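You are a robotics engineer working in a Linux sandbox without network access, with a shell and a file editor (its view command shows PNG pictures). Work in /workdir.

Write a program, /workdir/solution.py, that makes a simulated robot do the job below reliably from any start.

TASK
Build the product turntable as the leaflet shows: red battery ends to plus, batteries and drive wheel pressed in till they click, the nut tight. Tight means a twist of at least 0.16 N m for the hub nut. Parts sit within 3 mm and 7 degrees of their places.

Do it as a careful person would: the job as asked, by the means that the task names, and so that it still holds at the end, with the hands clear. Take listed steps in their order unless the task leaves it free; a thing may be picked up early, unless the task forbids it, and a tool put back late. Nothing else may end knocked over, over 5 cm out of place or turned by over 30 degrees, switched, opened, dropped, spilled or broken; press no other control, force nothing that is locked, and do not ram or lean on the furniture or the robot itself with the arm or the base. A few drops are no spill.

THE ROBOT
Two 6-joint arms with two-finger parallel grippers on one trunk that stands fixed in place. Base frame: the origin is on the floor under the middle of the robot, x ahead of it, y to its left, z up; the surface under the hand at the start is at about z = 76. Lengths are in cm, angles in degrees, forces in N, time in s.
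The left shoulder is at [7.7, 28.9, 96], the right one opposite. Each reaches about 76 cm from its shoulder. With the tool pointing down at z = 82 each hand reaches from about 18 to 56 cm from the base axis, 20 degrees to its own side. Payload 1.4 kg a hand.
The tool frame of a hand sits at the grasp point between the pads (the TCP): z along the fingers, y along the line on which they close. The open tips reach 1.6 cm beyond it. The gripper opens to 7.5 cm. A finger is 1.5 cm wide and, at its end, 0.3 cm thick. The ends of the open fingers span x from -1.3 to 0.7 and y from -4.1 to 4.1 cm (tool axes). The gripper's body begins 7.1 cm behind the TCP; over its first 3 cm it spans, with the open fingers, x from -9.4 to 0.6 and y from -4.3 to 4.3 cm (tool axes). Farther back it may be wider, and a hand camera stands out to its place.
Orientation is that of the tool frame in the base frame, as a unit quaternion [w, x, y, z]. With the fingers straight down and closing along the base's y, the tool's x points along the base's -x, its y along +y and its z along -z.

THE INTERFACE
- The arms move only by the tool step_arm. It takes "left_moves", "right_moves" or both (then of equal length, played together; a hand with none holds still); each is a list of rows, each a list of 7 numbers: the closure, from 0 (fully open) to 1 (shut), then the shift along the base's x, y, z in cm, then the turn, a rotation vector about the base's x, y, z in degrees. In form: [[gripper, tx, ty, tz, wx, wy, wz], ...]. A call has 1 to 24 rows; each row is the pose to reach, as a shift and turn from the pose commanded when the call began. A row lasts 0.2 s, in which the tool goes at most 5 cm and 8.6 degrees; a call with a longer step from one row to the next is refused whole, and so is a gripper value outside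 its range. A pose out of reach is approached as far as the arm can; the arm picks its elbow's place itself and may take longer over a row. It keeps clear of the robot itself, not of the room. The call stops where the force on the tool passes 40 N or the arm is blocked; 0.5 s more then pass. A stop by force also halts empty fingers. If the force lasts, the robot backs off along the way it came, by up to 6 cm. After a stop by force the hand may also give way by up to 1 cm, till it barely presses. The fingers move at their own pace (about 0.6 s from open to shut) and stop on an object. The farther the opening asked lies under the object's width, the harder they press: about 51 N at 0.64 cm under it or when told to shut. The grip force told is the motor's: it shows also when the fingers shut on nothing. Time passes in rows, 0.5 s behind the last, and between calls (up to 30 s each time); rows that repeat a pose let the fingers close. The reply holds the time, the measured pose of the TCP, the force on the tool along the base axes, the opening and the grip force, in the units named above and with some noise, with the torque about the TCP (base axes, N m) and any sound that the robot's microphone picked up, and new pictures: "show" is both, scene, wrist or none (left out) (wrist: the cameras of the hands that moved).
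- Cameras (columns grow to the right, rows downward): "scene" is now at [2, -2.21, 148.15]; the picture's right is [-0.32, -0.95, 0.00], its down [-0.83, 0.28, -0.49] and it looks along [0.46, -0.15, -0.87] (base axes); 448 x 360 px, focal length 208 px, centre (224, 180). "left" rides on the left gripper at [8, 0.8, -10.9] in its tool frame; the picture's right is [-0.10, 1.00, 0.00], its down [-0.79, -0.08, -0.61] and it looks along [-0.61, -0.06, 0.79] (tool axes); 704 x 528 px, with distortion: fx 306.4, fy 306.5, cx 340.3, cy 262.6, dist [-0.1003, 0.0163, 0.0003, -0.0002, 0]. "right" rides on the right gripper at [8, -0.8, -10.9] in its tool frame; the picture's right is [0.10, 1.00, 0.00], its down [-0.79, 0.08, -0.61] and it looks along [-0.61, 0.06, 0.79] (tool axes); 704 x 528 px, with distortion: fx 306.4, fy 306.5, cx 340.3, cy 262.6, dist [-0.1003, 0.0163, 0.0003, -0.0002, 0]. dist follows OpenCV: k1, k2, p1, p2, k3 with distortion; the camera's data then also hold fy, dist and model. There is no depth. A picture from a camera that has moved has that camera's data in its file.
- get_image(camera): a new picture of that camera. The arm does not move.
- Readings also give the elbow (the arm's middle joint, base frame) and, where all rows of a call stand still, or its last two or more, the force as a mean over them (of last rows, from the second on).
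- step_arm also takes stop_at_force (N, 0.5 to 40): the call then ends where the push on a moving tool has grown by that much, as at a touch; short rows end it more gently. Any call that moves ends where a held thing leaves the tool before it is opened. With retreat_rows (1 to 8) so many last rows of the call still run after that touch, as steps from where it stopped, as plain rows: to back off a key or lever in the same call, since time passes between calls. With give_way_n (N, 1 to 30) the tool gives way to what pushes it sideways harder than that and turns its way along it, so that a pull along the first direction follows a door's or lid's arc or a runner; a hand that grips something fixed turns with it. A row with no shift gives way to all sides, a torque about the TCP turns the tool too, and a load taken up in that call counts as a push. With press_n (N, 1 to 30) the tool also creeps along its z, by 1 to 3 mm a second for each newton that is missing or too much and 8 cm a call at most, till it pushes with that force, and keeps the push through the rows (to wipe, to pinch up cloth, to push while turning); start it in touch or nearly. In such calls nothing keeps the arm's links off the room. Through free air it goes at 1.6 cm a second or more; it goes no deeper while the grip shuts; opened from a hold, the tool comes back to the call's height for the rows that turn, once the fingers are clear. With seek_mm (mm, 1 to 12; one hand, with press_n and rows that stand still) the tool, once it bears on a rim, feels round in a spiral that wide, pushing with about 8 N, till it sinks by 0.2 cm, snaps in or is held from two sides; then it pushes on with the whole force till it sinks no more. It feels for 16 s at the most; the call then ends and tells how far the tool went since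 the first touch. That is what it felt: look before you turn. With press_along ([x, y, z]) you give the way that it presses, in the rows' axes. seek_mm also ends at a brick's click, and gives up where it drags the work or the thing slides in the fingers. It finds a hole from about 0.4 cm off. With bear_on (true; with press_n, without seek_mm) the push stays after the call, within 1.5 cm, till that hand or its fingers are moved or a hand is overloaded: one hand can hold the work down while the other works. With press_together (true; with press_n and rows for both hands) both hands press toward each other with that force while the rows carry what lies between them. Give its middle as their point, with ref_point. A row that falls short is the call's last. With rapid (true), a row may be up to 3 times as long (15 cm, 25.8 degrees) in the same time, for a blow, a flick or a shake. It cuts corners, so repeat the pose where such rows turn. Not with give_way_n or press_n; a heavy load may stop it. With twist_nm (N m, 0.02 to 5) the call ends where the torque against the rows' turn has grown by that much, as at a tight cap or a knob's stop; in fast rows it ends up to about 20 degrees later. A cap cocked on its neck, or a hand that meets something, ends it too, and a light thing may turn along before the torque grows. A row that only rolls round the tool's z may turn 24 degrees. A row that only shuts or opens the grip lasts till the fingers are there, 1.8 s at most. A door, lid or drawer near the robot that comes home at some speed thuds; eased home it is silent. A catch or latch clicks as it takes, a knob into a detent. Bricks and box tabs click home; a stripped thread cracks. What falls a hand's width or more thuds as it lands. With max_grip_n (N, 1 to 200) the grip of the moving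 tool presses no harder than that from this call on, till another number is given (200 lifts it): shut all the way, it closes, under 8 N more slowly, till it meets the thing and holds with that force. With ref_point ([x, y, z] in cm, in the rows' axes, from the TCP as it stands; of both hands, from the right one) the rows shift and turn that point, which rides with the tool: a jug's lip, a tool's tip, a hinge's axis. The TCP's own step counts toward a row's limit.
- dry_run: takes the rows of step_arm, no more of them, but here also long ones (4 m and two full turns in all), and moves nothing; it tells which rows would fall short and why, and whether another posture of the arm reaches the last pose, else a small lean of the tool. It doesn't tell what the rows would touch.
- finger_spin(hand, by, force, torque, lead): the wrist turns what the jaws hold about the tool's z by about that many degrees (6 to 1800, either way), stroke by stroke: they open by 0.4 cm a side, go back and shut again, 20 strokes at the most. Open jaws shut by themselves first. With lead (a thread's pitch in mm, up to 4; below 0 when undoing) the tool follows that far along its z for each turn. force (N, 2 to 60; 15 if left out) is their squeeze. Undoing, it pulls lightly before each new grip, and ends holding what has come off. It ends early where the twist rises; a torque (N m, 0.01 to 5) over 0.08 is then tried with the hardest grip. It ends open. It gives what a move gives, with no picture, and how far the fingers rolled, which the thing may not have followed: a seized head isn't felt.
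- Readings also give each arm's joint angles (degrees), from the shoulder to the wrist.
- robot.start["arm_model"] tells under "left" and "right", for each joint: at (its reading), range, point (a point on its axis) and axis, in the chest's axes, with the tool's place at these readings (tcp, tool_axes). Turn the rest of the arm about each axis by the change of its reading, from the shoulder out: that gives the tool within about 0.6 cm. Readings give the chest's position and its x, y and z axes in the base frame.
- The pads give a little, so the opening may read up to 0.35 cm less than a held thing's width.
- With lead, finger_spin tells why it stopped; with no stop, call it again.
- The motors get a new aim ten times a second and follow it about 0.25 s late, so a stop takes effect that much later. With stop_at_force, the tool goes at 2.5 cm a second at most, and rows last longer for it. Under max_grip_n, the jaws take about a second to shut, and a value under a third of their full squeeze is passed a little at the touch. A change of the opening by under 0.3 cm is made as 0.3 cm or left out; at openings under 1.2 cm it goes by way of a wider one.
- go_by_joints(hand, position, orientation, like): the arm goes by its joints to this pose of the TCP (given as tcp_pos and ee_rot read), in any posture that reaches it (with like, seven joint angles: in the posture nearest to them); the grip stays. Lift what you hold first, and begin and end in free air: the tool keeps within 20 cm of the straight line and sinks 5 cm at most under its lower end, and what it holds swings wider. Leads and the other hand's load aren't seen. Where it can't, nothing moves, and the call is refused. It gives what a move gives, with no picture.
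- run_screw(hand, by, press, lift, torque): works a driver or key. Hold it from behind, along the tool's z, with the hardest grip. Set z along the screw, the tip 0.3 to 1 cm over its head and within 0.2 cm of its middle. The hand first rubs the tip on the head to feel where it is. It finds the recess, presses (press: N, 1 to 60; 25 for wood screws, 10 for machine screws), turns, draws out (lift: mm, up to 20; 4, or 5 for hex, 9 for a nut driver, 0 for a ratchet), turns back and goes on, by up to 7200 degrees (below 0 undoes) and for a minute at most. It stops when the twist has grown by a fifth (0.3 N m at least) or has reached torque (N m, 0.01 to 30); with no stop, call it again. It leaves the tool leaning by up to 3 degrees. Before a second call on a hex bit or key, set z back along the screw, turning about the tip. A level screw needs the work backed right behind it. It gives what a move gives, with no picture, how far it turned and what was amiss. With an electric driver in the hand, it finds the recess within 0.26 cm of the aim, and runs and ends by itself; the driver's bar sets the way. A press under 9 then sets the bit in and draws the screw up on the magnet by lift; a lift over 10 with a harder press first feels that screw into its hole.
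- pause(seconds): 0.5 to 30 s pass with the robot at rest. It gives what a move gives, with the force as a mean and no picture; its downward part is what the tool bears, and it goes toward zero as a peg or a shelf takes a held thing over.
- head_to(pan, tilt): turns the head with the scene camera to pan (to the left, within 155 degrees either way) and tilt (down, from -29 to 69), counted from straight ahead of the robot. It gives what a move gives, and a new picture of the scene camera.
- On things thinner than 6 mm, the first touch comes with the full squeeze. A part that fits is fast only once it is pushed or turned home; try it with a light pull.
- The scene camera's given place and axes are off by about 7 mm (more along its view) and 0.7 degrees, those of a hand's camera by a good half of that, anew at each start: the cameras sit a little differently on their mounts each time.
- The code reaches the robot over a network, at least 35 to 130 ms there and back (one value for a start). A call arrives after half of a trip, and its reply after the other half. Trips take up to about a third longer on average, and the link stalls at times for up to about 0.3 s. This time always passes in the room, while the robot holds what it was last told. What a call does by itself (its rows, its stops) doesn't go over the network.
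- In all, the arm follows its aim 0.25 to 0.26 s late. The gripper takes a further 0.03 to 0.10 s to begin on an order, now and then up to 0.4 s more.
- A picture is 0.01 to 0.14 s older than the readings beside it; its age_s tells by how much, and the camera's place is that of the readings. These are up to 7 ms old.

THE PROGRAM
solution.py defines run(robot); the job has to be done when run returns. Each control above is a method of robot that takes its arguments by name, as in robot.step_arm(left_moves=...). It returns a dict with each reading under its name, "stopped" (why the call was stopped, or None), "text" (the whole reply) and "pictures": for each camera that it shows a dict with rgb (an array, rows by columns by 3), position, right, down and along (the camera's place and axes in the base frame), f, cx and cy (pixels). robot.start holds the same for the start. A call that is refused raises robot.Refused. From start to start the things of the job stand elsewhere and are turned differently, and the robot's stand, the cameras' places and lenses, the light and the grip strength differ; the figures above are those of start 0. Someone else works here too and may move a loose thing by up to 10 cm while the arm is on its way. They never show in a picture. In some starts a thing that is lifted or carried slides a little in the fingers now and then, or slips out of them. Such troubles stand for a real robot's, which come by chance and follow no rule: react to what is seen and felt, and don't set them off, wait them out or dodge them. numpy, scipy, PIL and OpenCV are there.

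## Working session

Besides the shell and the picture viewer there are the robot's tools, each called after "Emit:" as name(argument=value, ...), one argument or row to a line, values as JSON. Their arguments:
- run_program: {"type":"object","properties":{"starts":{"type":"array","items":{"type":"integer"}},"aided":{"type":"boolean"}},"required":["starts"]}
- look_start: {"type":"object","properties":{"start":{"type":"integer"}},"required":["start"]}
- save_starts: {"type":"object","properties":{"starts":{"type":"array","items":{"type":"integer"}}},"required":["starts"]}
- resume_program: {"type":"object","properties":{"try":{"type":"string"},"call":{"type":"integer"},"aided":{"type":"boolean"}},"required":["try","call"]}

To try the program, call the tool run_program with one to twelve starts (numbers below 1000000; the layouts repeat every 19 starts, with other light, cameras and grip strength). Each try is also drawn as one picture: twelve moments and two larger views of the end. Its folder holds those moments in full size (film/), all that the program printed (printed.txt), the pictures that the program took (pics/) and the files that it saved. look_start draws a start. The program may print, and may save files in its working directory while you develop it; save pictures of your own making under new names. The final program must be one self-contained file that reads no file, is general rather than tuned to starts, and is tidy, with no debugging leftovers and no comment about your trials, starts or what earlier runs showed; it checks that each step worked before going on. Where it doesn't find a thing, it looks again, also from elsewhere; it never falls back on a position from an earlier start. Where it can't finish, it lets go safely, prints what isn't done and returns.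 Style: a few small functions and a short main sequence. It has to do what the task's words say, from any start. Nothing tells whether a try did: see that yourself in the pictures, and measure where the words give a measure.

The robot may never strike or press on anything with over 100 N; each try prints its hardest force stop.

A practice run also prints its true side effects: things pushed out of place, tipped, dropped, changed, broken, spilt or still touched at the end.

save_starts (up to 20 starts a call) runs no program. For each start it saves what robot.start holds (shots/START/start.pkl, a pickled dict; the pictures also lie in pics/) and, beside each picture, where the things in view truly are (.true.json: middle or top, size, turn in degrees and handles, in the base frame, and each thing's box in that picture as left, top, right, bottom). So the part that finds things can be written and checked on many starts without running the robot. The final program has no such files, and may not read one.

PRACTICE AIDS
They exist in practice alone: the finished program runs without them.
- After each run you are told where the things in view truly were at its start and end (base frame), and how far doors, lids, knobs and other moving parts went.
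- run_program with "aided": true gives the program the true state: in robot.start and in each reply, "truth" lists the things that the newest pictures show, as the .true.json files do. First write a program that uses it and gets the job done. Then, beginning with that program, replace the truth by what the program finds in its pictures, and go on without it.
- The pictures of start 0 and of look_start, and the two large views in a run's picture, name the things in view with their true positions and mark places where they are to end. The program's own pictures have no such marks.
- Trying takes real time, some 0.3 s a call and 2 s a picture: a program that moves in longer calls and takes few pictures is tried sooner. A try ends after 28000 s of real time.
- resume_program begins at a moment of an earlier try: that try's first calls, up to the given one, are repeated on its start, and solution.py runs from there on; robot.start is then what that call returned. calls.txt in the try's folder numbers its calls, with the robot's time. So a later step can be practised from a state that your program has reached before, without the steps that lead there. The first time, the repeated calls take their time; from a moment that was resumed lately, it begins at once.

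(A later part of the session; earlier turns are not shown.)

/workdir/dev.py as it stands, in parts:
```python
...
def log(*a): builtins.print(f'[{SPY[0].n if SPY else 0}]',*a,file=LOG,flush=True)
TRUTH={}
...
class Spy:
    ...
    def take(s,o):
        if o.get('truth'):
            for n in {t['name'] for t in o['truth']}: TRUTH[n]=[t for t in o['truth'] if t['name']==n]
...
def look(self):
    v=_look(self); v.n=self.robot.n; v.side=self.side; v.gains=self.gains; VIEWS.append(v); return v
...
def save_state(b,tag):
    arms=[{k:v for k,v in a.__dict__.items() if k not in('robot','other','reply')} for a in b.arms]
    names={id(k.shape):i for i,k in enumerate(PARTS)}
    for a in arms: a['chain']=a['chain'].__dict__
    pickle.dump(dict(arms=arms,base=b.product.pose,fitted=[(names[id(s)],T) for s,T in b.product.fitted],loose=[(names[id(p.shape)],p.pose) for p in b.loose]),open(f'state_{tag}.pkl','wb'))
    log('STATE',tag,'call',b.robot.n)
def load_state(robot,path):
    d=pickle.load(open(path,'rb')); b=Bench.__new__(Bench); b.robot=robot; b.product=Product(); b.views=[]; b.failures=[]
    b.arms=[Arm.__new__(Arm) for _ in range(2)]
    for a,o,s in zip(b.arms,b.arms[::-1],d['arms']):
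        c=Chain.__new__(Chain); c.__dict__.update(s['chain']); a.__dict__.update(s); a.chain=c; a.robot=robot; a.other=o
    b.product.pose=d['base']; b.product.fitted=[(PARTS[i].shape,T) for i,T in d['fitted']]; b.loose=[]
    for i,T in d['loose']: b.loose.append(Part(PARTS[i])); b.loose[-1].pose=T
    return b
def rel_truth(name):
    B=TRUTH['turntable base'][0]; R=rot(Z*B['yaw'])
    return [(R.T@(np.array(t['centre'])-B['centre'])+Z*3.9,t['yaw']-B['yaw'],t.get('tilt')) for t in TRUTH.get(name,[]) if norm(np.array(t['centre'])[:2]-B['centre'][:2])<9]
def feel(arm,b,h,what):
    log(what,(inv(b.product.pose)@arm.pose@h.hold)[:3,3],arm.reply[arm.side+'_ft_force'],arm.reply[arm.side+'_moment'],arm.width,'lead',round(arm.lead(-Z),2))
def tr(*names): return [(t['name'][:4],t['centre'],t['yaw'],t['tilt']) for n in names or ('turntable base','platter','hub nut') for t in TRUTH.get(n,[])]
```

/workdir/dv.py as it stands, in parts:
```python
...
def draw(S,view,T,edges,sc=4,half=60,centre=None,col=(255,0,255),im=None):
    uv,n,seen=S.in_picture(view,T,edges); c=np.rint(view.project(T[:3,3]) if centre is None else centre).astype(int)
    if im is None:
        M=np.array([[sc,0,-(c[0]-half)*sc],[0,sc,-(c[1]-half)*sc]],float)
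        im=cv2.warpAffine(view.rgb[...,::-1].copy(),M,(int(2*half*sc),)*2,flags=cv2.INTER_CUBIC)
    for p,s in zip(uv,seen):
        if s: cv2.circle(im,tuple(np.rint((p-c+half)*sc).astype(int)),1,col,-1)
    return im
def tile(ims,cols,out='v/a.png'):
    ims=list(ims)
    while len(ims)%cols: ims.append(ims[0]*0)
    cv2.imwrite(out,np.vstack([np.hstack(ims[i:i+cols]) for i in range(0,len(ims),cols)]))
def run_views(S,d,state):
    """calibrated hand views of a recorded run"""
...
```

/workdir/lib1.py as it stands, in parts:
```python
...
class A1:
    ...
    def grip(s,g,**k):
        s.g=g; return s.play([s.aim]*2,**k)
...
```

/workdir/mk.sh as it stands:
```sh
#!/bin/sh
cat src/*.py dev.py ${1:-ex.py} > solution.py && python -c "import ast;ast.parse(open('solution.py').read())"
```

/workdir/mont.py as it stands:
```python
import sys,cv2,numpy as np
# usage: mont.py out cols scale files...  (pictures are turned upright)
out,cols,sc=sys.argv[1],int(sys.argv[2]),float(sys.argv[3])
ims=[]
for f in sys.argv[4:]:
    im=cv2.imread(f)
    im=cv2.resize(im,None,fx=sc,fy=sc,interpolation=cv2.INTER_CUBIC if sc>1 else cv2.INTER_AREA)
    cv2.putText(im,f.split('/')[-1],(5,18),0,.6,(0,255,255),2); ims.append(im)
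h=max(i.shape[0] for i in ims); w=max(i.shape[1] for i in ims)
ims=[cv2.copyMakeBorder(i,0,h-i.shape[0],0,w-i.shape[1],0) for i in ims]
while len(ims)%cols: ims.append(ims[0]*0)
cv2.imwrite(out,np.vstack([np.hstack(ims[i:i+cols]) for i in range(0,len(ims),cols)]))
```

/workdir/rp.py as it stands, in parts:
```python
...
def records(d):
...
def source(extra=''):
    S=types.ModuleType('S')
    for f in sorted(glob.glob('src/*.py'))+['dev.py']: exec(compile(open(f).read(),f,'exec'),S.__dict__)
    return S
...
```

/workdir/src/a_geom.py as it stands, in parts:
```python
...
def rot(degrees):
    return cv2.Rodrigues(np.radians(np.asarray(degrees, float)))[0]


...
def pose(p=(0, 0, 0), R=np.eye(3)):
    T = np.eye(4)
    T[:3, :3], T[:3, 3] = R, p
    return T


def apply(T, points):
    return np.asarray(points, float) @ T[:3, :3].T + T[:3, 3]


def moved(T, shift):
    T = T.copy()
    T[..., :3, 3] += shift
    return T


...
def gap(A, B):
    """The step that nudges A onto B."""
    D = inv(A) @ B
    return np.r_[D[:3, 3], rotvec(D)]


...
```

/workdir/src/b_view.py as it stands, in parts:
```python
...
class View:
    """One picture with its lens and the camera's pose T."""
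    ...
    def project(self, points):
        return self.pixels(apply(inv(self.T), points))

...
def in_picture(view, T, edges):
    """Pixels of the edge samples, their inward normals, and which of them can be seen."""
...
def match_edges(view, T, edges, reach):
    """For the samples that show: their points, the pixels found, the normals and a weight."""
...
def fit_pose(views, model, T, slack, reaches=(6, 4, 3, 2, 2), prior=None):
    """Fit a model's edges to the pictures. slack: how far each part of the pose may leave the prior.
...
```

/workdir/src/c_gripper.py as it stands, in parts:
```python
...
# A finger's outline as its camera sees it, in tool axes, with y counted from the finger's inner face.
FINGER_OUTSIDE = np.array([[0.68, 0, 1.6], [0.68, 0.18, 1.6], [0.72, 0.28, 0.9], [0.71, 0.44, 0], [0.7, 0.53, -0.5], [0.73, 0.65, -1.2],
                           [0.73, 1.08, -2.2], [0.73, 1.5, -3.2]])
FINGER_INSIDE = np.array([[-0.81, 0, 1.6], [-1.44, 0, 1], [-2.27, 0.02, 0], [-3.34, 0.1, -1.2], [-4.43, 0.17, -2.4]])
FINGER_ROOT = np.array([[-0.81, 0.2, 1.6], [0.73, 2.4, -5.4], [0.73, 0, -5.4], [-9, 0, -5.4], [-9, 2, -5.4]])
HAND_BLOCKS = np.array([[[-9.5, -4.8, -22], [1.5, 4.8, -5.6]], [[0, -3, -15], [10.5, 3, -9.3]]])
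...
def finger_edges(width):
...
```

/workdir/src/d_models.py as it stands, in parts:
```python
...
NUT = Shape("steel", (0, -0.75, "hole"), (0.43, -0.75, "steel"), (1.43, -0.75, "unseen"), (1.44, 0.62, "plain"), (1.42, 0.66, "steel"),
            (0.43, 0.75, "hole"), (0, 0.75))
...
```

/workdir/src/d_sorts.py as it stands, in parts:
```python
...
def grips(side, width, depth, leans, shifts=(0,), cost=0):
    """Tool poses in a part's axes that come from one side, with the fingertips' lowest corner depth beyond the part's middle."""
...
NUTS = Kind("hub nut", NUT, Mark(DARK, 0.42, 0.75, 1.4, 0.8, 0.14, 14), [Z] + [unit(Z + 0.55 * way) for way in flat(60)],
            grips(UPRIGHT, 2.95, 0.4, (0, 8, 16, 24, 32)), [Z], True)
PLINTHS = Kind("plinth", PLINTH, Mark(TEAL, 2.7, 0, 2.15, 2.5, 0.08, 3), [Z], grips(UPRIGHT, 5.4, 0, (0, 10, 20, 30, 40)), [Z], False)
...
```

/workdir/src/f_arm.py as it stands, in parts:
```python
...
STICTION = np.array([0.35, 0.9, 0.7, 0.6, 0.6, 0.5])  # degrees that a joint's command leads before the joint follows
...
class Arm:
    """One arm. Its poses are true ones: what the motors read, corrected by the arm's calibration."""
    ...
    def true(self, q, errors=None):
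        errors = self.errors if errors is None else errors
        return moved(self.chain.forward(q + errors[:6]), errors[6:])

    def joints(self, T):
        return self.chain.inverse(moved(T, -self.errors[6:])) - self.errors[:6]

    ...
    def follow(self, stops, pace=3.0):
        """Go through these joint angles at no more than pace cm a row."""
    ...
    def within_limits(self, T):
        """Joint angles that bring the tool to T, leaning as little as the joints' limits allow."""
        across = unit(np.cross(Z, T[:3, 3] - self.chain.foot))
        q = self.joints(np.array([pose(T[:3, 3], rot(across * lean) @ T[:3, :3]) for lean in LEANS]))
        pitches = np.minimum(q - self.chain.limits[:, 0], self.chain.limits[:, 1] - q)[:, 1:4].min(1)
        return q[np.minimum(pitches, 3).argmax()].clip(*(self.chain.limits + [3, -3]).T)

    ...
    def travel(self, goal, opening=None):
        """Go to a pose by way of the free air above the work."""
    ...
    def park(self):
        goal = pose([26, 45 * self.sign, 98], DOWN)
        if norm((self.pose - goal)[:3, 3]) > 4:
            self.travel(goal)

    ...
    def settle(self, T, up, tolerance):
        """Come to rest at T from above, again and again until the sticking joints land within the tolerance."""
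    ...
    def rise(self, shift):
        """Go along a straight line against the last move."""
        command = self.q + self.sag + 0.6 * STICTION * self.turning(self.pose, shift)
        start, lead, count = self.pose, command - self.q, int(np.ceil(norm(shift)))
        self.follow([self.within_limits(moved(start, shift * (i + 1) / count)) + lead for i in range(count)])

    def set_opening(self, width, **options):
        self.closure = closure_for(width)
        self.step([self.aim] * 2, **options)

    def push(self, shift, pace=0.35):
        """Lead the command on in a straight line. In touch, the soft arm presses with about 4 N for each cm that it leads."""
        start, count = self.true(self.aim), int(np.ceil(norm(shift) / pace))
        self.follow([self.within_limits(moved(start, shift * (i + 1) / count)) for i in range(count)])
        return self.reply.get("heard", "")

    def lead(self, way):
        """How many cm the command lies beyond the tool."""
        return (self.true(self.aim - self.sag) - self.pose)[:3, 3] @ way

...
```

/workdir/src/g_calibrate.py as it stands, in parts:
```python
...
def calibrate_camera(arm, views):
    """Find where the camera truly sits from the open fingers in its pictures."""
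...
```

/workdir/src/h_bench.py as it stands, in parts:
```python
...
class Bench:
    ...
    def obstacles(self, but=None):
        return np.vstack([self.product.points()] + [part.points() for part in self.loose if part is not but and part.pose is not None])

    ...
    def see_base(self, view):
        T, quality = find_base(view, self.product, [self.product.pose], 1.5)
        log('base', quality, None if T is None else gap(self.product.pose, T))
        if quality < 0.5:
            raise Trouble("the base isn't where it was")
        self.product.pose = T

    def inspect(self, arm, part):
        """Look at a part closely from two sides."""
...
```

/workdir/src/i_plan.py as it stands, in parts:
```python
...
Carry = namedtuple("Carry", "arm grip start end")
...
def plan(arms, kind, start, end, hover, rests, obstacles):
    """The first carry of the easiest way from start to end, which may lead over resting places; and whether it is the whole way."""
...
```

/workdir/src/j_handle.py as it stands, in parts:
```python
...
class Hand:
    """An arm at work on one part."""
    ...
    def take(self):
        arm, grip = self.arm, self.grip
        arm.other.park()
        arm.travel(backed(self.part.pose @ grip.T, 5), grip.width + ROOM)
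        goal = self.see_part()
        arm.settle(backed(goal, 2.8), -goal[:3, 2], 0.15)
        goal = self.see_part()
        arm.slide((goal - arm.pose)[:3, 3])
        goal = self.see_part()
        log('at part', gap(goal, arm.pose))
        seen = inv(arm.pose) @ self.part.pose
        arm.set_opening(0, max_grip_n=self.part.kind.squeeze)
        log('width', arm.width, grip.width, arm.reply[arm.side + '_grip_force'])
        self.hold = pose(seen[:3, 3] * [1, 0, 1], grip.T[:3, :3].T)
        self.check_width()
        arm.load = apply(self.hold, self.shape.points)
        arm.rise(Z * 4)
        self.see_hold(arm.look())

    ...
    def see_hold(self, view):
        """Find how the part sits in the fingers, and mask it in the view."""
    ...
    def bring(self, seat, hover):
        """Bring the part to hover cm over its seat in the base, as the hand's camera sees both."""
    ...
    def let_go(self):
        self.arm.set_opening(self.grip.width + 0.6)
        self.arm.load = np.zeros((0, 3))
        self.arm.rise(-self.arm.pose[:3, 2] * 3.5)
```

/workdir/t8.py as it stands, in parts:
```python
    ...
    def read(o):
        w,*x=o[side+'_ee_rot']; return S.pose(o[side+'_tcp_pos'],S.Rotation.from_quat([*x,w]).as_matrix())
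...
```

```bash
cd /workdir && sed -e "s/('turn', //; s/('hub ', //" runs/022_start0/log.txt | cut -c1-230
```

```text
[1] base 0.6972882541976353 [ 0.08  0.06  0.01 -0.21 -0.16 -0.01]
[3] 0 shut [-0.   -0.04  7.99] [-0.2, -0.9, 1.9] [0.08, 0.06, 0.03] 2.91 lead 0.24
[5]    turned [[40.9, -11.6, 80.7], -91.0, 0), [40.9, -11.6, 84.8], -157.0, 0)] lag 0.7 [0.12 0.05 7.98] [-4.3, -2.2, 1.3] [0.0, 0.0, 0.09] 2.91 lead 0.65
[6]    turned [[40.9, -11.6, 80.7], -91.0, 0), [40.9, -11.6, 84.8], 158.0, 0)] lag 0.8 [0.13 0.11 8.01] [-1.1, -0.2, 1.4] [-0.09, -0.01, 0.11] 2.91 lead 0.7
[7]    turned [[40.9, -11.6, 80.7], -91.0, 0), [40.9, -11.6, 84.8], 112.0, 0)] lag 0.7 [0.14 0.14 7.98] [3.6, 1.8, 5.6] [-0.11, -0.04, 0.05] 2.91 lead 0.69
[8]    turned [[40.9, -11.6, 80.7], -91.0, 0), [40.9, -11.6, 84.7], 66.0, 0)] lag 0.8 [0.19 0.13 7.9 ] [1.0, -0.6, 5.9] [0.03, -0.02, 0.06] 2.91 lead 0.63
[9] STATE s0 call 9
[12] base 0.6754370192644712 [-0.03  0.01  0.07  0.04  0.05 -0.  ]
[14] 1 shut [ 0.09 -0.01  7.81] [-1.0, -1.9, 1.1] [0.05, -0.02, 0.02] 2.91 lead 0.31
[16]    turned [[40.9, -11.6, 80.7], -91.0, 0), [40.9, -11.6, 84.7], 22.0, 0)] lag 0.9 [0.22 0.02 7.81] [-3.6, -2.2, 0.8] [-0.01, 0.0, 0.05] 2.91 lead 0.73
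[17]    turned [[40.9, -11.6, 80.7], -91.0, 0), [40.9, -11.6, 84.7], -23.0, 0)] lag 1.1 [0.16 0.09 7.86] [-0.1, 0.3, 2.6] [0.01, 0.03, 0.1] 2.89 lead 0.8
[18]    turned [[40.9, -11.6, 80.7], -91.0, 0), [40.9, -11.6, 84.7], -69.0, 0)] lag 0.6 [0.18 0.11 7.84] [4.2, 1.8, 4.5] [-0.16, 0.04, 0.05] 2.89 lead 0.8
[19]    turned [[40.9, -11.6, 80.7], -91.0, 0), [40.9, -11.6, 84.7], -115.0, 0)] lag 1.0 [0.15 0.07 7.75] [0.5, -0.5, 3.7] [0.11, -0.07, 0.07] 2.87 lead 0.74
[20] STATE s1 call 20
[23] base 0.6845140583644276 [-0.01  0.    0.    0.04 -0.14 -0.  ]
[25] 2 shut [0.07 0.01 7.95] [2.9, 0.5, 1.3] [-0.05, 0.07, -0.05] 2.87 lead 0.34
[27]    turned [[40.9, -11.6, 80.7], -91.0, 0), [40.9, -11.6, 84.7], -159.0, 0)] lag 0.8 [ 0.16 -0.01  7.96] [-4.7, -3.7, 0.9] [0.07, 0.07, 0.07] 2.87 lead 0.76
[28]    turned [[40.9, -11.6, 80.7], -91.0, 0), [40.9, -11.6, 84.7], 155.0, 0)] lag 0.9 [0.19 0.04 8.  ] [-4.1, -2.9, 1.7] [0.03, -0.05, 0.08] 2.87 lead 0.82
[29]    turned [[40.9, -11.6, 80.7], -91.0, 0), [40.9, -11.6, 84.6], 110.0, 0)] lag 1.1 [0.18 0.08 8.01] [4.2, 1.0, 5.9] [-0.19, 0.05, 0.11] 2.86 lead 0.84
[30]    turned [[40.9, -11.6, 80.7], -91.0, 0), [40.9, -11.6, 84.6], 65.0, 0)] lag 1.0 [0.11 0.03 7.94] [1.8, -0.7, 6.0] [0.01, -0.14, 0.06] 2.86 lead 0.8
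[31] STATE s2 call 31
[34] base 0.6751049540527454 [ 0.07  0.02 -0.02  0.01 -0.18 -0.  ]
[43] 3 shut [ 0.77 -0.51  8.6 ] [-2.4, 0.0, 32.6] [0.16, -0.01, 0.06] 0.0 lead 0.5
[45]    turned [[40.9, -11.6, 80.7], -91.0, 0), [40.9, -11.6, 84.6], 24.0, 0)] lag 0.5 [ 0.6  -0.7   8.69] [-1.0, 4.4, 32.5] [0.14, -0.11, 0.1] 0.0 lead 1.03
[46]    turned [[40.9, -11.6, 80.7], -91.0, 0), [40.9, -11.6, 84.6], -22.0, 0)] lag -0.9 [ 0.35 -0.63  8.73] [4.2, 3.6, 31.7] [-0.05, -0.14, 0.12] 0.0 lead 1.1
[47]    turned [[40.9, -11.6, 80.7], -91.0, 0), [40.9, -11.6, 84.6], -68.0, 0)] lag -2.0 [ 0.01 -0.56  8.69] [4.4, -0.9, 31.0] [-0.02, -0.58, 0.04] 0.0 lead 1.08
[48]    turned [[40.9, -11.6, 80.7], -91.0, 0), [40.9, -11.6, 84.6], -69.0, 0)] lag -2.1 [-0.43 -0.3   8.71] [6.4, -5.1, 29.1] [-0.09, -0.27, 0.04] 0.0 lead 1.11
[49] STATE s3 call 49
[52] base 0.7709959597729446 [ 0.27 -0.62 -0.85 -1.49 -0.33  0.67]
[53] >> step_arm stopped in row 5 (right hand): the force on the tool passed its limit at 41 N (the readings are from after the stop); the commanded pose is now the measured one stopped in row 5 (right hand): the force on the tool
```

```bash
cd /workdir && cat > t15.py <<'E'
from rp import *
rec=records(sys.argv[1]); side=sys.argv[2]; a0,a1=int(sys.argv[3]),int(sys.argv[4])
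for i,(k,a,o) in enumerate(rec):
    if a0<=i<=a1 and side+'_tcp_pos' in o:
        rows=a.get(side+'_moves')
        print(i,k,o[side+'_tcp_pos'],o[side+'_ft_force'],o[side+'_width'],np.round(o[side+'_joint angles'],0),len(rows) if rows else '',np.round(rows[-1],2) if rows else '')
E
python t15.py runs/022_start0 right 30 44; ls runs/022_start0/pics/*.png | xargs python mont.py v/m.png 3 0.75
```

```text
30 step_arm [40.89, -11.79, 85.5] [1.8, -0.7, 6.0] 2.86 [20. 37.  0. 86. 60. 88. 69.] 6 [  1.     0.13  -0.09  -0.08  -2.18   0.79 -44.93]
31 step_arm [41.16, -11.7, 85.13] [-0.1, 0.2, 1.9] 4.56 [20. 36.  0. 86. 59. 87. 69.] 2 [0.39 0.   0.   0.   0.   0.   0.  ]
32 step_arm [41.12, -11.8, 85.18] [-2.5, -0.1, -0.7] 4.56 [20. 36.  0. 86. 59. 87. 69.] 3 [ 0.39  0.01 -0.02  0.9   0.    0.   -0.  ]
33 step_arm [40.7, -12.11, 84.92] [4.4, 2.4, -0.9] 4.56 [ 33.  33.   0.  91.  60.  88. -97.] 24 [ 3.9000e-01 -4.2000e-01 -3.7000e-01 -1.3000e-01  9.0500e+00 -2.3900e+00
  1.7973e+02]
35 step_arm [41.65, -11.35, 86.75] [1.2, 1.5, 9.6] 4.56 [ 33.  32.   0.  90.  60.  89. -97.] 5 [ 0.39  0.1   0.11 -0.56  0.07  0.03  0.06]
36 step_arm [41.65, -11.44, 86.73] [0.2, 2.7, 14.7] 4.56 [ 33.  30.   0.  92.  58.  89. -98.] 5 [ 0.39 -0.65 -0.45 -1.2  -0.49  1.31 -0.3 ]
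37 step_arm [41.64, -11.47, 86.68] [-0.6, 2.2, 16.7] 4.54 [ 33.  31.   0.  91.  58.  89. -97.] 5 [ 0.39 -0.67 -0.38 -1.14 -0.68  2.4  -0.58]
38 step_arm [41.59, -11.47, 86.61] [-0.8, 2.4, 21.8] 4.54 [ 33.  31.   0.  91.  58.  89. -97.] 5 [ 0.39 -0.69 -0.37 -1.07 -0.95  1.99  0.01]
39 step_arm [41.46, -11.61, 86.41] [-1.7, 2.4, 25.5] 4.54 [ 33.  31.   0.  91.  58.  89. -98.] 5 [ 0.39 -0.67 -0.37 -0.98 -0.39  1.96 -0.27]
40 step_arm [41.37, -11.66, 86.08] [-0.2, 3.4, 29.2] 4.54 [ 33.  32.   0.  91.  58.  89. -97.] 5 [ 0.39 -0.55 -0.26 -0.81 -0.52  1.29 -0.34]
41 step_arm [41.33, -11.69, 86.04] [1.3, 4.8, 29.9] 4.52 [ 34.  31.   0.  92.  57.  90. -97.] 5 [ 0.39 -0.43 -0.19 -0.54 -0.24  0.85 -0.12]
42 step_arm [41.35, -11.71, 86.03] [-2.6, 1.2, 31.7] 4.54 [ 33.  32.   0.  91.  58.  88. -97.] 5 [ 0.39 -0.4  -0.12 -0.48  0.21  1.78 -0.55]
43 step_arm [40.51, -12.55, 85.99] [-2.4, 0.0, 32.6] 0.0 [ 33.  32.   0.  92.  60.  89. -96.] 2 [1. 0. 0. 0. 0. 0. 0.]
44 step_arm [40.52, -12.55, 85.98] [-2.6, 1.5, 35.4] 0.0 [ 33.  32.   0.  92.  60.  89. -96.] 2 [ 1.   -0.01  0.01 -0.4  -0.    0.    0.  ]
```

View /workdir/v/m.png

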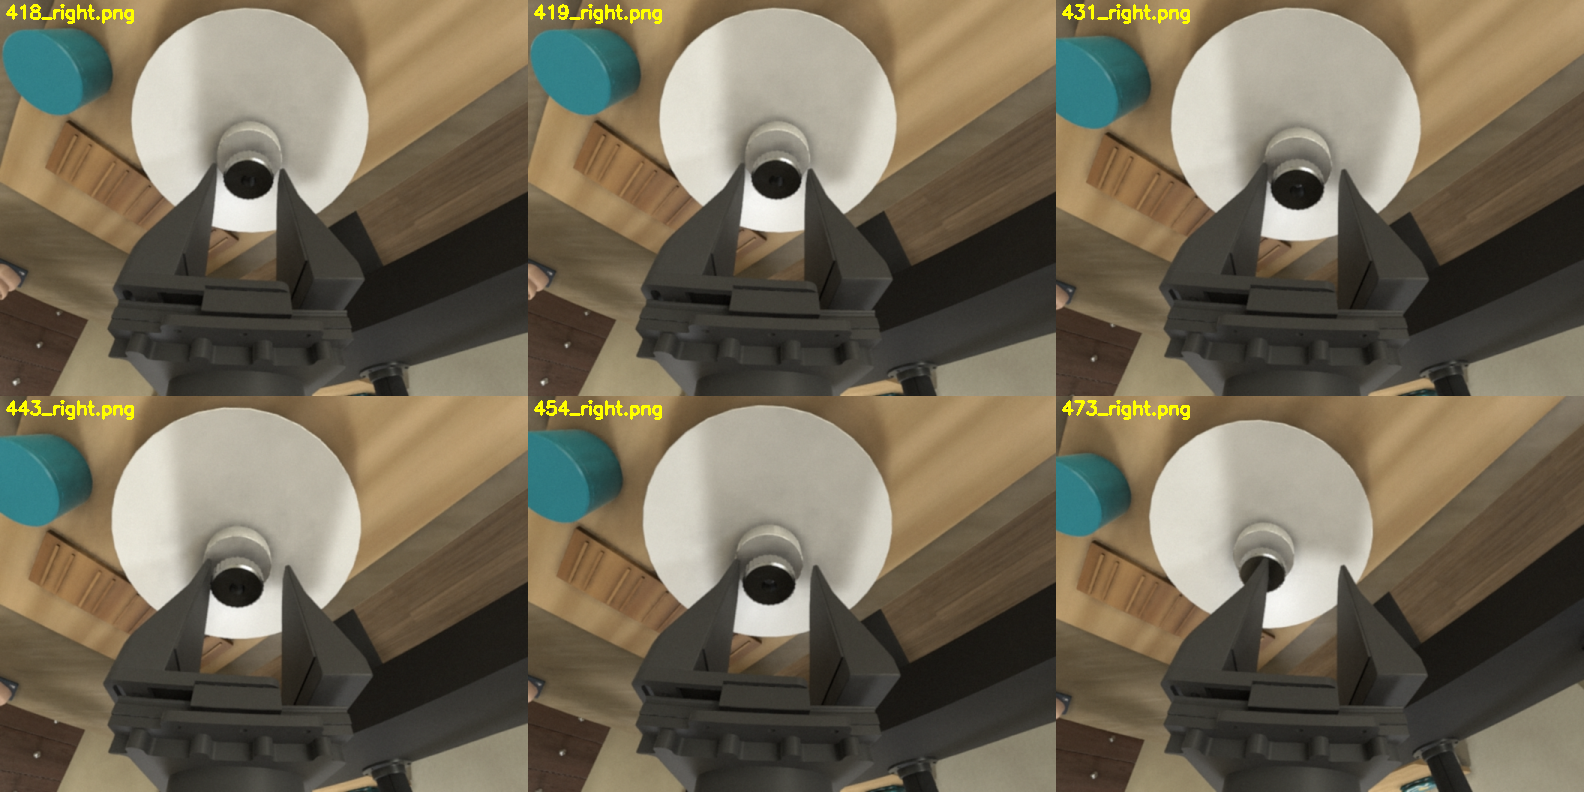

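```bash
cd /workdir
cat > ex.py <<'E'
def stroke(arm,P,degrees,sink,T0=None):
    T0=arm.true(arm.aim-arm.sag) if T0 is None else T0; n=int(np.ceil(abs(degrees)/7.8))
    qs=np.array([arm.within_limits(P@pose(-Z*sink*i/n,rot(Z*-degrees*i/n))@inv(P)@T0) for i in range(n+1)])
    arm.follow(list((qs+arm.sag)[1:]))
def nudge(arm,T):
    q=arm.joints(T); arm.follow([q+arm.sag+0.7*STICTION*np.clip((q-arm.q)/0.15,-1,1)])
def run(robot):
    b=load_state(Spy(robot),'/workdir/runs/022_start0/state_s2.pkl')
    N=pickle.load(open('/workdir/runs/021_start0/nut.pkl','rb'))
    part=[p for p in b.loose if p.kind is NUTS][0]; arm=b.arms[1]; grip=NUTS.grips[4]
    h=Hand(b,part,Carry(arm,grip,N,None)); h.hold=inv(grip.T)
    down=-b.product.pose[:3,2]; R=N[:3,:3]; z=8.0
    for k in range(3,22):
        arm.set_opening(6)
        stroke(arm,b.product.pose,-180,0,pose(apply(b.product.pose,Z*z),R@rot(Z*-180))@grip.T)
        if k%3==0: v=arm.look(); b.see_base(v)
        goal=pose(apply(b.product.pose,Z*z),R)@grip.T
        e0=gap(goal,arm.pose)[:3]; nudge(arm,goal); e1=gap(goal,arm.pose)[:3]
        save_state(b,f's{k}')
        arm.set_opening(0,max_grip_n=20); feel(arm,b,h,f'{k} {e0} {e1} shut')
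        n=1 if z>7.4 else 4
        for i in range(n):
            stroke(arm,b.product.pose,180/n,.0,moved(pose(apply(b.product.pose,Z*z),R@rot(Z*-180*i/n))@grip.T,down*.2)); feel(arm,b,h,f'   turned {[(t[1][2],t[2]) for t in tr()]} lag {gap(arm.pose,arm.true(arm.aim-arm.sag))[5]:.1f}')
            if TRUTH['turntable base'][0]['yaw']!=-91: break
        z=TRUTH['hub nut'][0]['centre'][2]-76.8+.2
        if TRUTH['turntable base'][0]['yaw']!=-91: break
    arm.set_opening(6)
    arm.rise(Z*4); arm.look(); save_state(b,'done')
E
./mk.sh
```

```text
(no output)
```

Emit:
resume_program(
  try="022_start0",
  call=403,
  aided=true,
)

```text
start 0: the program crashed; ended at 797 s after 54 calls; force stops 0; side effects: turn nut is still touched; picture: runs/023_start0/film.png
truly, at the start (base frame, cm): turntable base middle [41.5, -11.7, 80.7], turned -91.0 degrees; roller middle [29.9, 8.8, 77.8], turned -118.0 degrees; roller middle [36.4, 0.4, 78.4], turned -101.0 degrees; roller middle [43.0, 1.8, 78.5], turned 127.0 degrees; motor middle [44.8, 13.9, 78.4], turned -25.0 degrees; platter middle [37.9, -41.4, 78.2], turned 21.0 degrees; plinth middle [54.5, -5.6, 78.9], turned 80.0 degrees; battery middle [55.4, -23.7, 77.5], turned 148.0 degrees; battery middle [55.0, -13.6, 77.5], turned 97.0 degrees; drive wheel middle [40.2, 10.5, 77.3], turned 69.0 degrees; hub nut middle [51.3, 13.8, 77.5], turned -80.0 degrees; ribbed parts board middle [42.6, 3.3, 77.2], turned -91.0 degrees; birch work board middle [43.4, -14.0, 76.4], turned -91.0 degrees; table tripod middle [60.1, -67.8, 94.2], turned -90.0 degrees; mobile phone middle [55.3, -75.5, 108.4], turned -112.0 degrees; demonstration ear block middle [56.5, 38.4, 78.1], turned -90.0 degrees
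truly, at the end (base frame, cm): turntable base middle [40.9, -11.5, 80.7], turned -91.0 degrees; platter middle [40.9, -11.5, 81.7], turned 50.0 degrees; plinth middle [54.5, -5.6, 78.9], turned 80.0 degrees; hub nut middle [40.9, -11.5, 84.1], turned -113.0 degrees; birch work board middle [43.4, -14.0, 76.4], turned -91.0 degrees; ribbed parts board middle [42.7, 3.3, 77.2], turned -91.0 degrees; turntable leaflet middle [75.0, -2.2, 89.3], turned -96.0 degrees; demonstration ear block middle [56.5, 38.4, 78.1], turned -90.0 degrees
Traceback (most recent call last):
  File "solution.py", line 1200, in run
    stroke(arm,b.product.pose,180/n,.0,moved(pose(apply(b.product.pose,Z*z),R@rot(Z*-180*i/n))@grip.T,down*.2)); feel(arm,b,h,f'   turned {[(t[1][2],t[2]) for t in tr()]} lag {gap(arm.pose,arm.true(arm.aim-arm.sag))[5]:.1f}')
    ~~~~~~^^^^^^^^^^^^^^^^^^^^^^^^^^^^^^^^^^^^^^^^^^^^^^^^^^^^^^^^^^^^^^^^^^^^^^^^^^^^^^^^^^^^^^^^^^^^^^^^^^^^^
  File "solution.py", line 1181, in stroke
    arm.follow(list((qs+arm.sag)[1:]))
    ~~~~~~~~~~^^^^^^^^^^^^^^^^^^^^^^^^
  File "solution.py", line 738, in follow
    self.step(path[first:first + 24])
    ~~~~~~~~~^^^^^^^^^^^^^^^^^^^^^^^^
  File "solution.py", line 722, in step
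    raise Trouble(f"the {self.side} arm was stopped: {self.reply['stopped'] or 'out of reach'}")
<run_path>.Trouble: the right arm was stopped: stopped in row 4 (right hand): the held thing left the tool; the commanded pose is now the measured one
```

```bash
cd /workdir && grep -v "STATE\|base 0" runs/023_start0/log.txt | cut -c1-200; grep STATE runs/023_start0/log.txt | tail -4
```

```text
[5] 3 [0.42 0.08 0.45] [0.16 0.04 0.39] shut [0.11 0.03 7.61] [1.4, 1.0, 0.1] [-0.02, 0.07, 0.04] 2.89 lead -0.63
[6]    turned [(80.7, -91.0), (81.7, 47.0), (84.6, -115.0)] lag 1.0 [0.18 0.08 7.64] [3.1, 0.7, 2.1] [0.01, -0.08, 0.07] 2.87 lead -0.17
[10] 4 [0.35 0.16 0.49] [0.09 0.14 0.37] shut [ 0.   -0.03  7.61] [3.4, 1.7, 0.0] [0.03, 0.12, 0.03] 2.89 lead -0.63
[11]    turned [(80.7, -91.0), (81.7, 47.0), (84.5, 65.0)] lag 0.8 [0.27 0.14 7.63] [0.8, -0.6, 0.1] [0.16, -0.14, 0.06] 2.87 lead -0.17
[15] 5 [0.44 0.22 0.58] [0.12 0.13 0.45] shut [0.09 0.04 7.53] [2.6, 0.3, -0.6] [0.05, 0.08, -0.02] 2.89 lead -0.68
[16]    turned [(80.7, -91.0), (81.7, 47.0), (84.4, -115.0)] lag 1.2 [0.14 0.04 7.52] [-0.6, -0.7, -0.4] [0.1, -0.2, 0.13] 2.87 lead -0.19
[21] 6 [0.51 0.05 0.53] [0.07 0.04 0.43] shut [ 0.09 -0.01  7.38] [0.8, -0.1, -0.1] [0.05, 0.0, 0.05] 2.87 lead -0.66
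[22]    turned [(80.7, -91.0), (81.7, 47.0), (84.4, 64.0)] lag 0.9 [0.33 0.15 7.43] [5.2, 0.7, 0.9] [-0.1, 0.02, 0.06] 2.87 lead -0.18
[26] 7 [0.38 0.17 0.42] [-0.06  0.05  0.25] shut [-0.03 -0.07  7.56] [1.7, -0.3, 0.9] [0.01, 0.07, 0.02] 2.87 lead -0.49
[27]    turned [(80.7, -91.0), (81.7, 47.0), (84.3, -119.0)] lag 0.8 [0.46 0.3  7.58] [6.4, 2.0, 2.3] [-0.1, 0.08, 0.04] 2.84 lead -0.03
[31] 8 [0.42 0.33 0.5 ] [0.08 0.08 0.28] shut [0.1  0.03 7.45] [-0.2, -0.5, 0.5] [0.04, 0.01, 0.04] 2.86 lead -0.77
[32]    turned [(80.7, -91.0), (81.7, 47.0), (84.2, 60.0)] lag 1.0 [0.26 0.15 7.49] [5.9, 1.3, 2.9] [-0.04, 0.09, 0.06] 2.82 lead -0.01
[37] 9 [0.37 0.19 0.5 ] [-0.05  0.05  0.28] shut [ 0.02 -0.09  7.3 ] [2.1, -0.3, -0.1] [0.04, 0.02, 0.04] 2.86 lead -0.54
[38]    turned [(80.7, -91.0), (81.7, 47.0), (84.2, -120.0)] lag 1.2 [0.46 0.27 7.38] [6.9, 0.9, 3.1] [-0.02, 0.07, 0.15] 2.82 lead -0.04
[42] 10 [0.35 0.24 0.6 ] [0.19 0.01 0.25] shut [0.16 0.02 7.46] [0.4, -0.3, -0.1] [0.04, -0.08, 0.07] 2.84 lead -0.8
[43]    turned [(80.7, -91.0), (81.7, 47.0), (84.1, 59.0)] lag 1.0 [0.18 0.03 7.44] [2.6, -1.0, 1.9] [0.07, -0.08, 0.06] 2.82 lead 0.04
[47] 11 [0.44 0.3  0.45] [0.   0.18 0.39] shut [ 0.06 -0.06  7.3 ] [3.1, 0.6, -0.8] [-0.04, 0.11, 0.03] 2.82 lead -0.46
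[48]    turned [(80.7, -91.0), (81.7, 47.0), (84.1, -114.0)] lag 2.6 [0.32 0.17 7.35] [6.5, 0.8, 1.8] [0.0, 0.16, 0.35] 2.87 lead 0.05
[53] 12 [0.37 0.14 0.58] [0.06 0.03 0.38] shut [0.04 0.05 7.12] [1.7, 1.4, -0.4] [0.05, 0.03, 0.02] 4.32 lead -0.63
[54] >> step_arm stopped in row 4 (right hand): the held thing left the tool; the commanded pose is now the measured one stopped in row 4 (right hand): the held thing left the tool; the commanded pose
[36] STATE s9 call 36
[41] STATE s10 call 41
[46] STATE s11 call 46
[52] STATE s12 call 52
```

```bash
cd /workdir
cat > t16.py <<'E'
from dv import *
import pickle
S=source(); norm=np.linalg.norm
b,views=run_views(S,'runs/017_start0','runs/017_start0/state_7.pkl')
b2,v2=run_views(S,'runs/023_start0','runs/022_start0/state_s2.pkl')
for side in('right','left'):
    res={}
    for v in views+v2:
        if v.arm.side!=side: continue
        v.T,v.hidden[:]=v.arm.mount,0
        e=S.finger_edges(v.width)
        T,q=S.fit_pose([v],lambda eye:e,np.eye(4),[.5,.5,.5,.02,.02,.02],(6,4,3,2))
        res.setdefault(round(v.width*2)/2,[]).append([*T[:3,3],q])
    for w in sorted(res): print(side,w,len(res[w]),np.median(res[w],0))
sh=[]
for s in range(19):
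    d=pickle.load(open(f'shots/{s}/start.pkl','rb'))
    for side in('left','right'):
        arm=S.Arm(types.SimpleNamespace(start=d),side); m=arm.mount.copy()
        try: S.calibrate_camera(arm,[S.View(d['pictures'][side])]); sh.append((arm.mount-m)[:3,3])
        except S.Trouble: pass
        if s==0: print(side,sh[-1],(b.arms[side=='right'].mount-m)[:3,3])
print(len(sh),np.mean(sh,0),np.std(sh,0))
E
python t16.py
```

```text
right 1.5 19 [ 0.13 -0.    0.02  0.7 ]
right 2.0 2 [0.12 0.   0.02 0.57]
right 2.5 24 [ 0.13 -0.   -0.03  0.75]
right 3.0 2 [ 0.12 -0.   -0.06  0.65]
right 3.5 6 [ 0.08 -0.01  0.01  0.8 ]
right 4.5 2 [ 0.05 -0.   -0.    0.92]
right 5.0 3 [ 0.04 -0.01 -0.01  0.96]
right 6.0 4 [ 0.01 -0.    0.02  0.96]
right 7.5 20 [-0.   -0.    0.01  0.94]
left 1.5 5 [ 0.15 -0.    0.06  0.63]
left 2.5 4 [ 0.14  0.01 -0.12  0.64]
left 7.5 8 [-0.  -0.   0.   0.9]
left [ 0.02 -0.2   0.57] [ 0.02 -0.21  0.58]
right [-0.49  0.53  0.4 ] [-0.5   0.52  0.43]
38 [0.02 0.05 0.23] [0.29 0.24 0.37]
```

```bash
cd /workdir && cat > t17.py <<'E'
from dv import *
from scipy.optimize import least_squares
S=source(); norm=np.linalg.norm
b,views=run_views(S,'runs/017_start0','runs/017_start0/state_7.pkl')
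rec=records('runs/017_start0')
b2,v2=run_views(S,'runs/023_start0','runs/022_start0/state_s2.pkl')
def free(v):
    o=[r[2] for r in rec[:v.i+1] if 'left_width' in r[2]][-1]; return o[v.arm.side+'_grip_force']<2
vs=[v for v in views if free(v)]+v2
O,I=S.FINGER_OUTSIDE.copy(),S.FINGER_INSIDE.copy()
for side in('right','left'):
    V=[v for v in vs if v.arm.side==side]; print(side,[round(v.width,1) for v in V])
    M=V[0].arm.mount
    def edges(x,w):
        S.FINGER_OUTSIDE[:]=O+[0,x[3],0]; S.FINGER_OUTSIDE[1:,1]+=x[4]; S.FINGER_INSIDE[:]=I+[0,x[3],0]
        return S.finger_edges(w)
    x=np.zeros(5)
    for reach in(4,3,2,2,2):
        found=[]
        for v in V:
            v.T,v.hidden[:]=S.moved(M,x[:3]),0
            found.append(S.match_edges(v,np.eye(4),edges(x,v.width),reach))
        def res(x):
            out=[]
            for v,(p,uv,n,w) in zip(V,found):
                v.T=S.moved(M,x[:3]); e=edges(x,v.width)
                if len(e)!=len(p): e=e[S.in_picture(v,np.eye(4),e)[2]][:len(p)]
                out.append(((v.project(e[:,:3])-uv)*n).sum(1)*np.sqrt(w)*(1 if v.width<7 else .6))
            return np.concatenate(out)
        r=least_squares(res,x,loss='cauchy',f_scale=.5,diff_step=None,x_scale=.1); x=r.x
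    print(np.round(x*100)/100, 'rms',np.sqrt(np.median(r.fun**2)))
    if side=='right':
        ims=[]
        for v in [V[0]]+sorted(V,key=lambda v:v.width)[:20:10]:
            v.T=S.moved(M,x[:3]); ims.append(draw(S,v,np.eye(4),edges(x,v.width),4,75,v.project(np.array([0,v.width/2 if v.width>7 else 0,0.]))))
        tile(ims,3)
E
python t17.py
```

```text
right [7.5, 7.5, 7.5, 7.5, 7.5, 7.5, 7.5, 7.5, 2.3, 2.3, 2.3, 2.0, 7.5, 7.5, 2.3, 2.3, 2.3, 2.0, 7.5, 7.5, 3.4, 3.4, 3.4, 3.0, 7.5, 7.5, 3.6, 3.6, 3.6, 3.2, 7.4, 7.4, 2.7, 2.7, 2.7, 2.4, 7.5, 7.5, 2.7, 2.7, 2.7, 2.4, 7.5, 7.5, 5.1, 5.1, 5.1, 6.0, 6.0, 6.0, 6.0]
[ 0.11 -0.   -0.21  0.04  0.04] rms 0.21966260272602575
left [7.5, 7.5, 7.5, 7.5, 7.5, 7.5, 7.5, 7.5, 2.7, 2.7, 2.7, 2.4]
[ 0.13  0.01 -0.2   0.05  0.03] rms 0.15527890542119505
```

View /workdir/v/a.png

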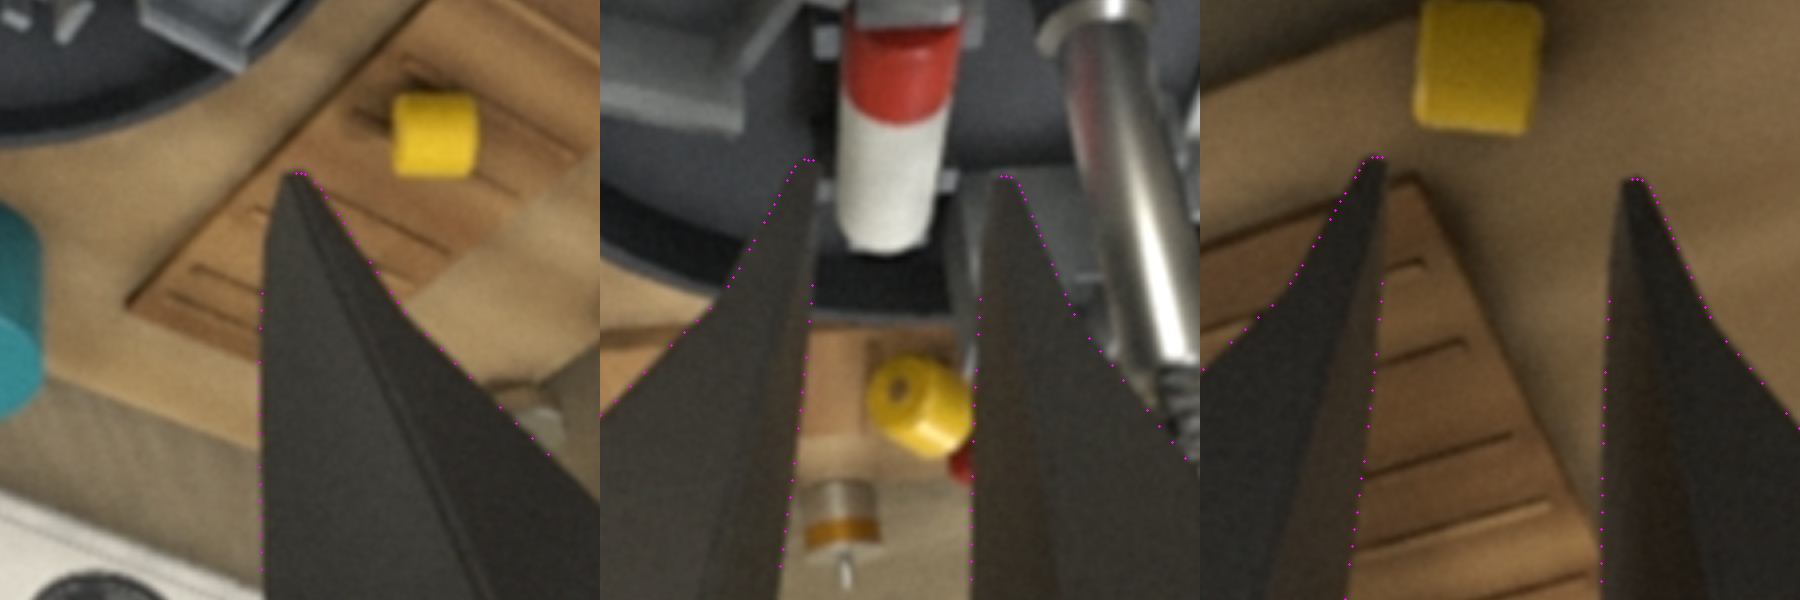

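```bash
cd /workdir && python - <<'E'
s=open('src/c_gripper.py').read()
a=s.index('FINGER_OUTSIDE = '); b=s.index('FINGER_ROOT')
s=s[:a]+'''FINGER_OUTSIDE = np.array([[0.68, 0.045, 1.6], [0.68, 0.26, 1.6], [0.72, 0.36, 0.9], [0.71, 0.52, 0], [0.7, 0.61, -0.5], [0.73, 0.73, -1.2],
                           [0.73, 1.16, -2.2], [0.73, 1.58, -3.2]])
FINGER_INSIDE = np.array([[-0.81, 0.045, 1.6], [-1.44, 0.045, 1], [-2.27, 0.065, 0], [-3.34, 0.145, -1.2], [-4.43, 0.215, -2.4]])
'''+s[b:]
open('src/c_gripper.py','w').write(s)
E
cat > ex.py <<'E'
def run(robot):
    b=load_state(Spy(robot),'/workdir/runs/023_start0/state_s12.pkl')
    for a in b.arms: a.mount=moved(a.mount,[.12,0,-.205])
    b.loose=[p for p in b.loose if p.kind is PLINTHS]; b.product.fitted.append((NUT,pose(Z*7.28)))
    arm=b.arms[1]; arm.rise(Z*4); b.see_base(arm.look()); save_state(b,'nut')
    R=arm.pose[:3,:3]; down=-b.product.pose[:3,2]
    goal=pose(b.product.pose[:3,3]+Z*(4.87+1.6+1.2)+R[:,0]*5,R)
    arm.travel(moved(goal,Z*2),1.5); arm.settle(goal,Z,.3); b.see_base(arm.look())
    for i in range(12):
        arm.push(down*.2); log('tip',apply(inv(b.product.pose)@arm.pose,[[.7,0,1.6],[-.7,0,1.6]])[:,2],arm.reply['right_ft_force'],round(arm.lead(down),2))
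        if arm.lead(down)>1.1: break
    b.see_base(arm.look()); log('tip',apply(inv(b.product.pose)@arm.pose,[[.7,0,1.6],[-.7,0,1.6]])[:,2])
    arm.rise(Z*3)
    kind,seat,hover=PLINTHS,pose(Z*7.02),3.7
    part=b.loose[0]
    carry,whole=plan(b.arms,kind,part.pose,b.product.pose@seat,hover,lambda:[],b.obstacles(part))
    b.inspect(carry.arm,part)
    carry,whole=plan([carry.arm],kind,part.pose,b.product.pose@seat,hover,lambda:[],b.obstacles(part))
    s=inv(b.product.pose)@carry.end
    part.kind=kind._replace(squeeze=15)
    h=Hand(b,part,carry); h.take(); h.bring(s,hover); arm=h.arm; save_state(b,'hover')
    while arm.lead(down)<1.6:
        heard=arm.push(down*.6); feel(arm,b,h,f'push {rel_truth("plinth")}')
    arm.push(-down*(arm.lead(down)-.2),1); feel(arm,b,h,'eased')
    v=arm.look(); h.see_hold(v); b.see_base(v); log('seen',(inv(b.product.pose)@part.pose)[:3,[3,2]].T.ravel(),rel_truth(kind.name))
    h.let_go(); arm.look(); log('after',rel_truth(kind.name),TRUTH['plinth']); arm.park()
E
./mk.sh
```

```text
(no output)
```

Emit:
resume_program(
  try="023_start0",
  call=455,
  aided=true,
)

```text
start 0: the program ran to its end; ended at 853 s after 49 calls; force stops 0; side effects: none; picture: runs/024_start0/film.png
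truly, at the start (base frame, cm): turntable base middle [41.5, -11.7, 80.7], turned -91.0 degrees; roller middle [29.9, 8.8, 77.8], turned -118.0 degrees; roller middle [36.4, 0.4, 78.4], turned -101.0 degrees; roller middle [43.0, 1.8, 78.5], turned 127.0 degrees; motor middle [44.8, 13.9, 78.4], turned -25.0 degrees; platter middle [37.9, -41.4, 78.2], turned 21.0 degrees; plinth middle [54.5, -5.6, 78.9], turned 80.0 degrees; battery middle [55.4, -23.7, 77.5], turned 148.0 degrees; battery middle [55.0, -13.6, 77.5], turned 97.0 degrees; drive wheel middle [40.2, 10.5, 77.3], turned 69.0 degrees; hub nut middle [51.3, 13.8, 77.5], turned -80.0 degrees; ribbed parts board middle [42.6, 3.3, 77.2], turned -91.0 degrees; birch work board middle [43.4, -14.0, 76.4], turned -91.0 degrees; table tripod middle [60.1, -67.8, 94.2], turned -90.0 degrees; mobile phone middle [55.3, -75.5, 108.4], turned -112.0 degrees; demonstration ear block middle [56.5, 38.4, 78.1], turned -90.0 degrees
truly, at the end (base frame, cm): turntable base middle [40.9, -11.5, 80.7], turned -91.0 degrees; motor middle [40.8, -17.5, 79.2], turned -74.0 degrees; platter middle [40.9, -11.5, 81.7], turned 47.0 degrees; plinth middle [40.9, -11.5, 83.8], turned 56.0 degrees; demonstration ear block middle [56.5, 38.4, 78.1], turned -90.0 degrees; table tripod middle [60.1, -67.8, 94.2], turned -90.0 degrees; birch work board middle [43.4, -14.0, 76.4], turned -91.0 degrees; mobile phone middle [55.3, -75.5, 108.4], turned -112.0 degrees
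```

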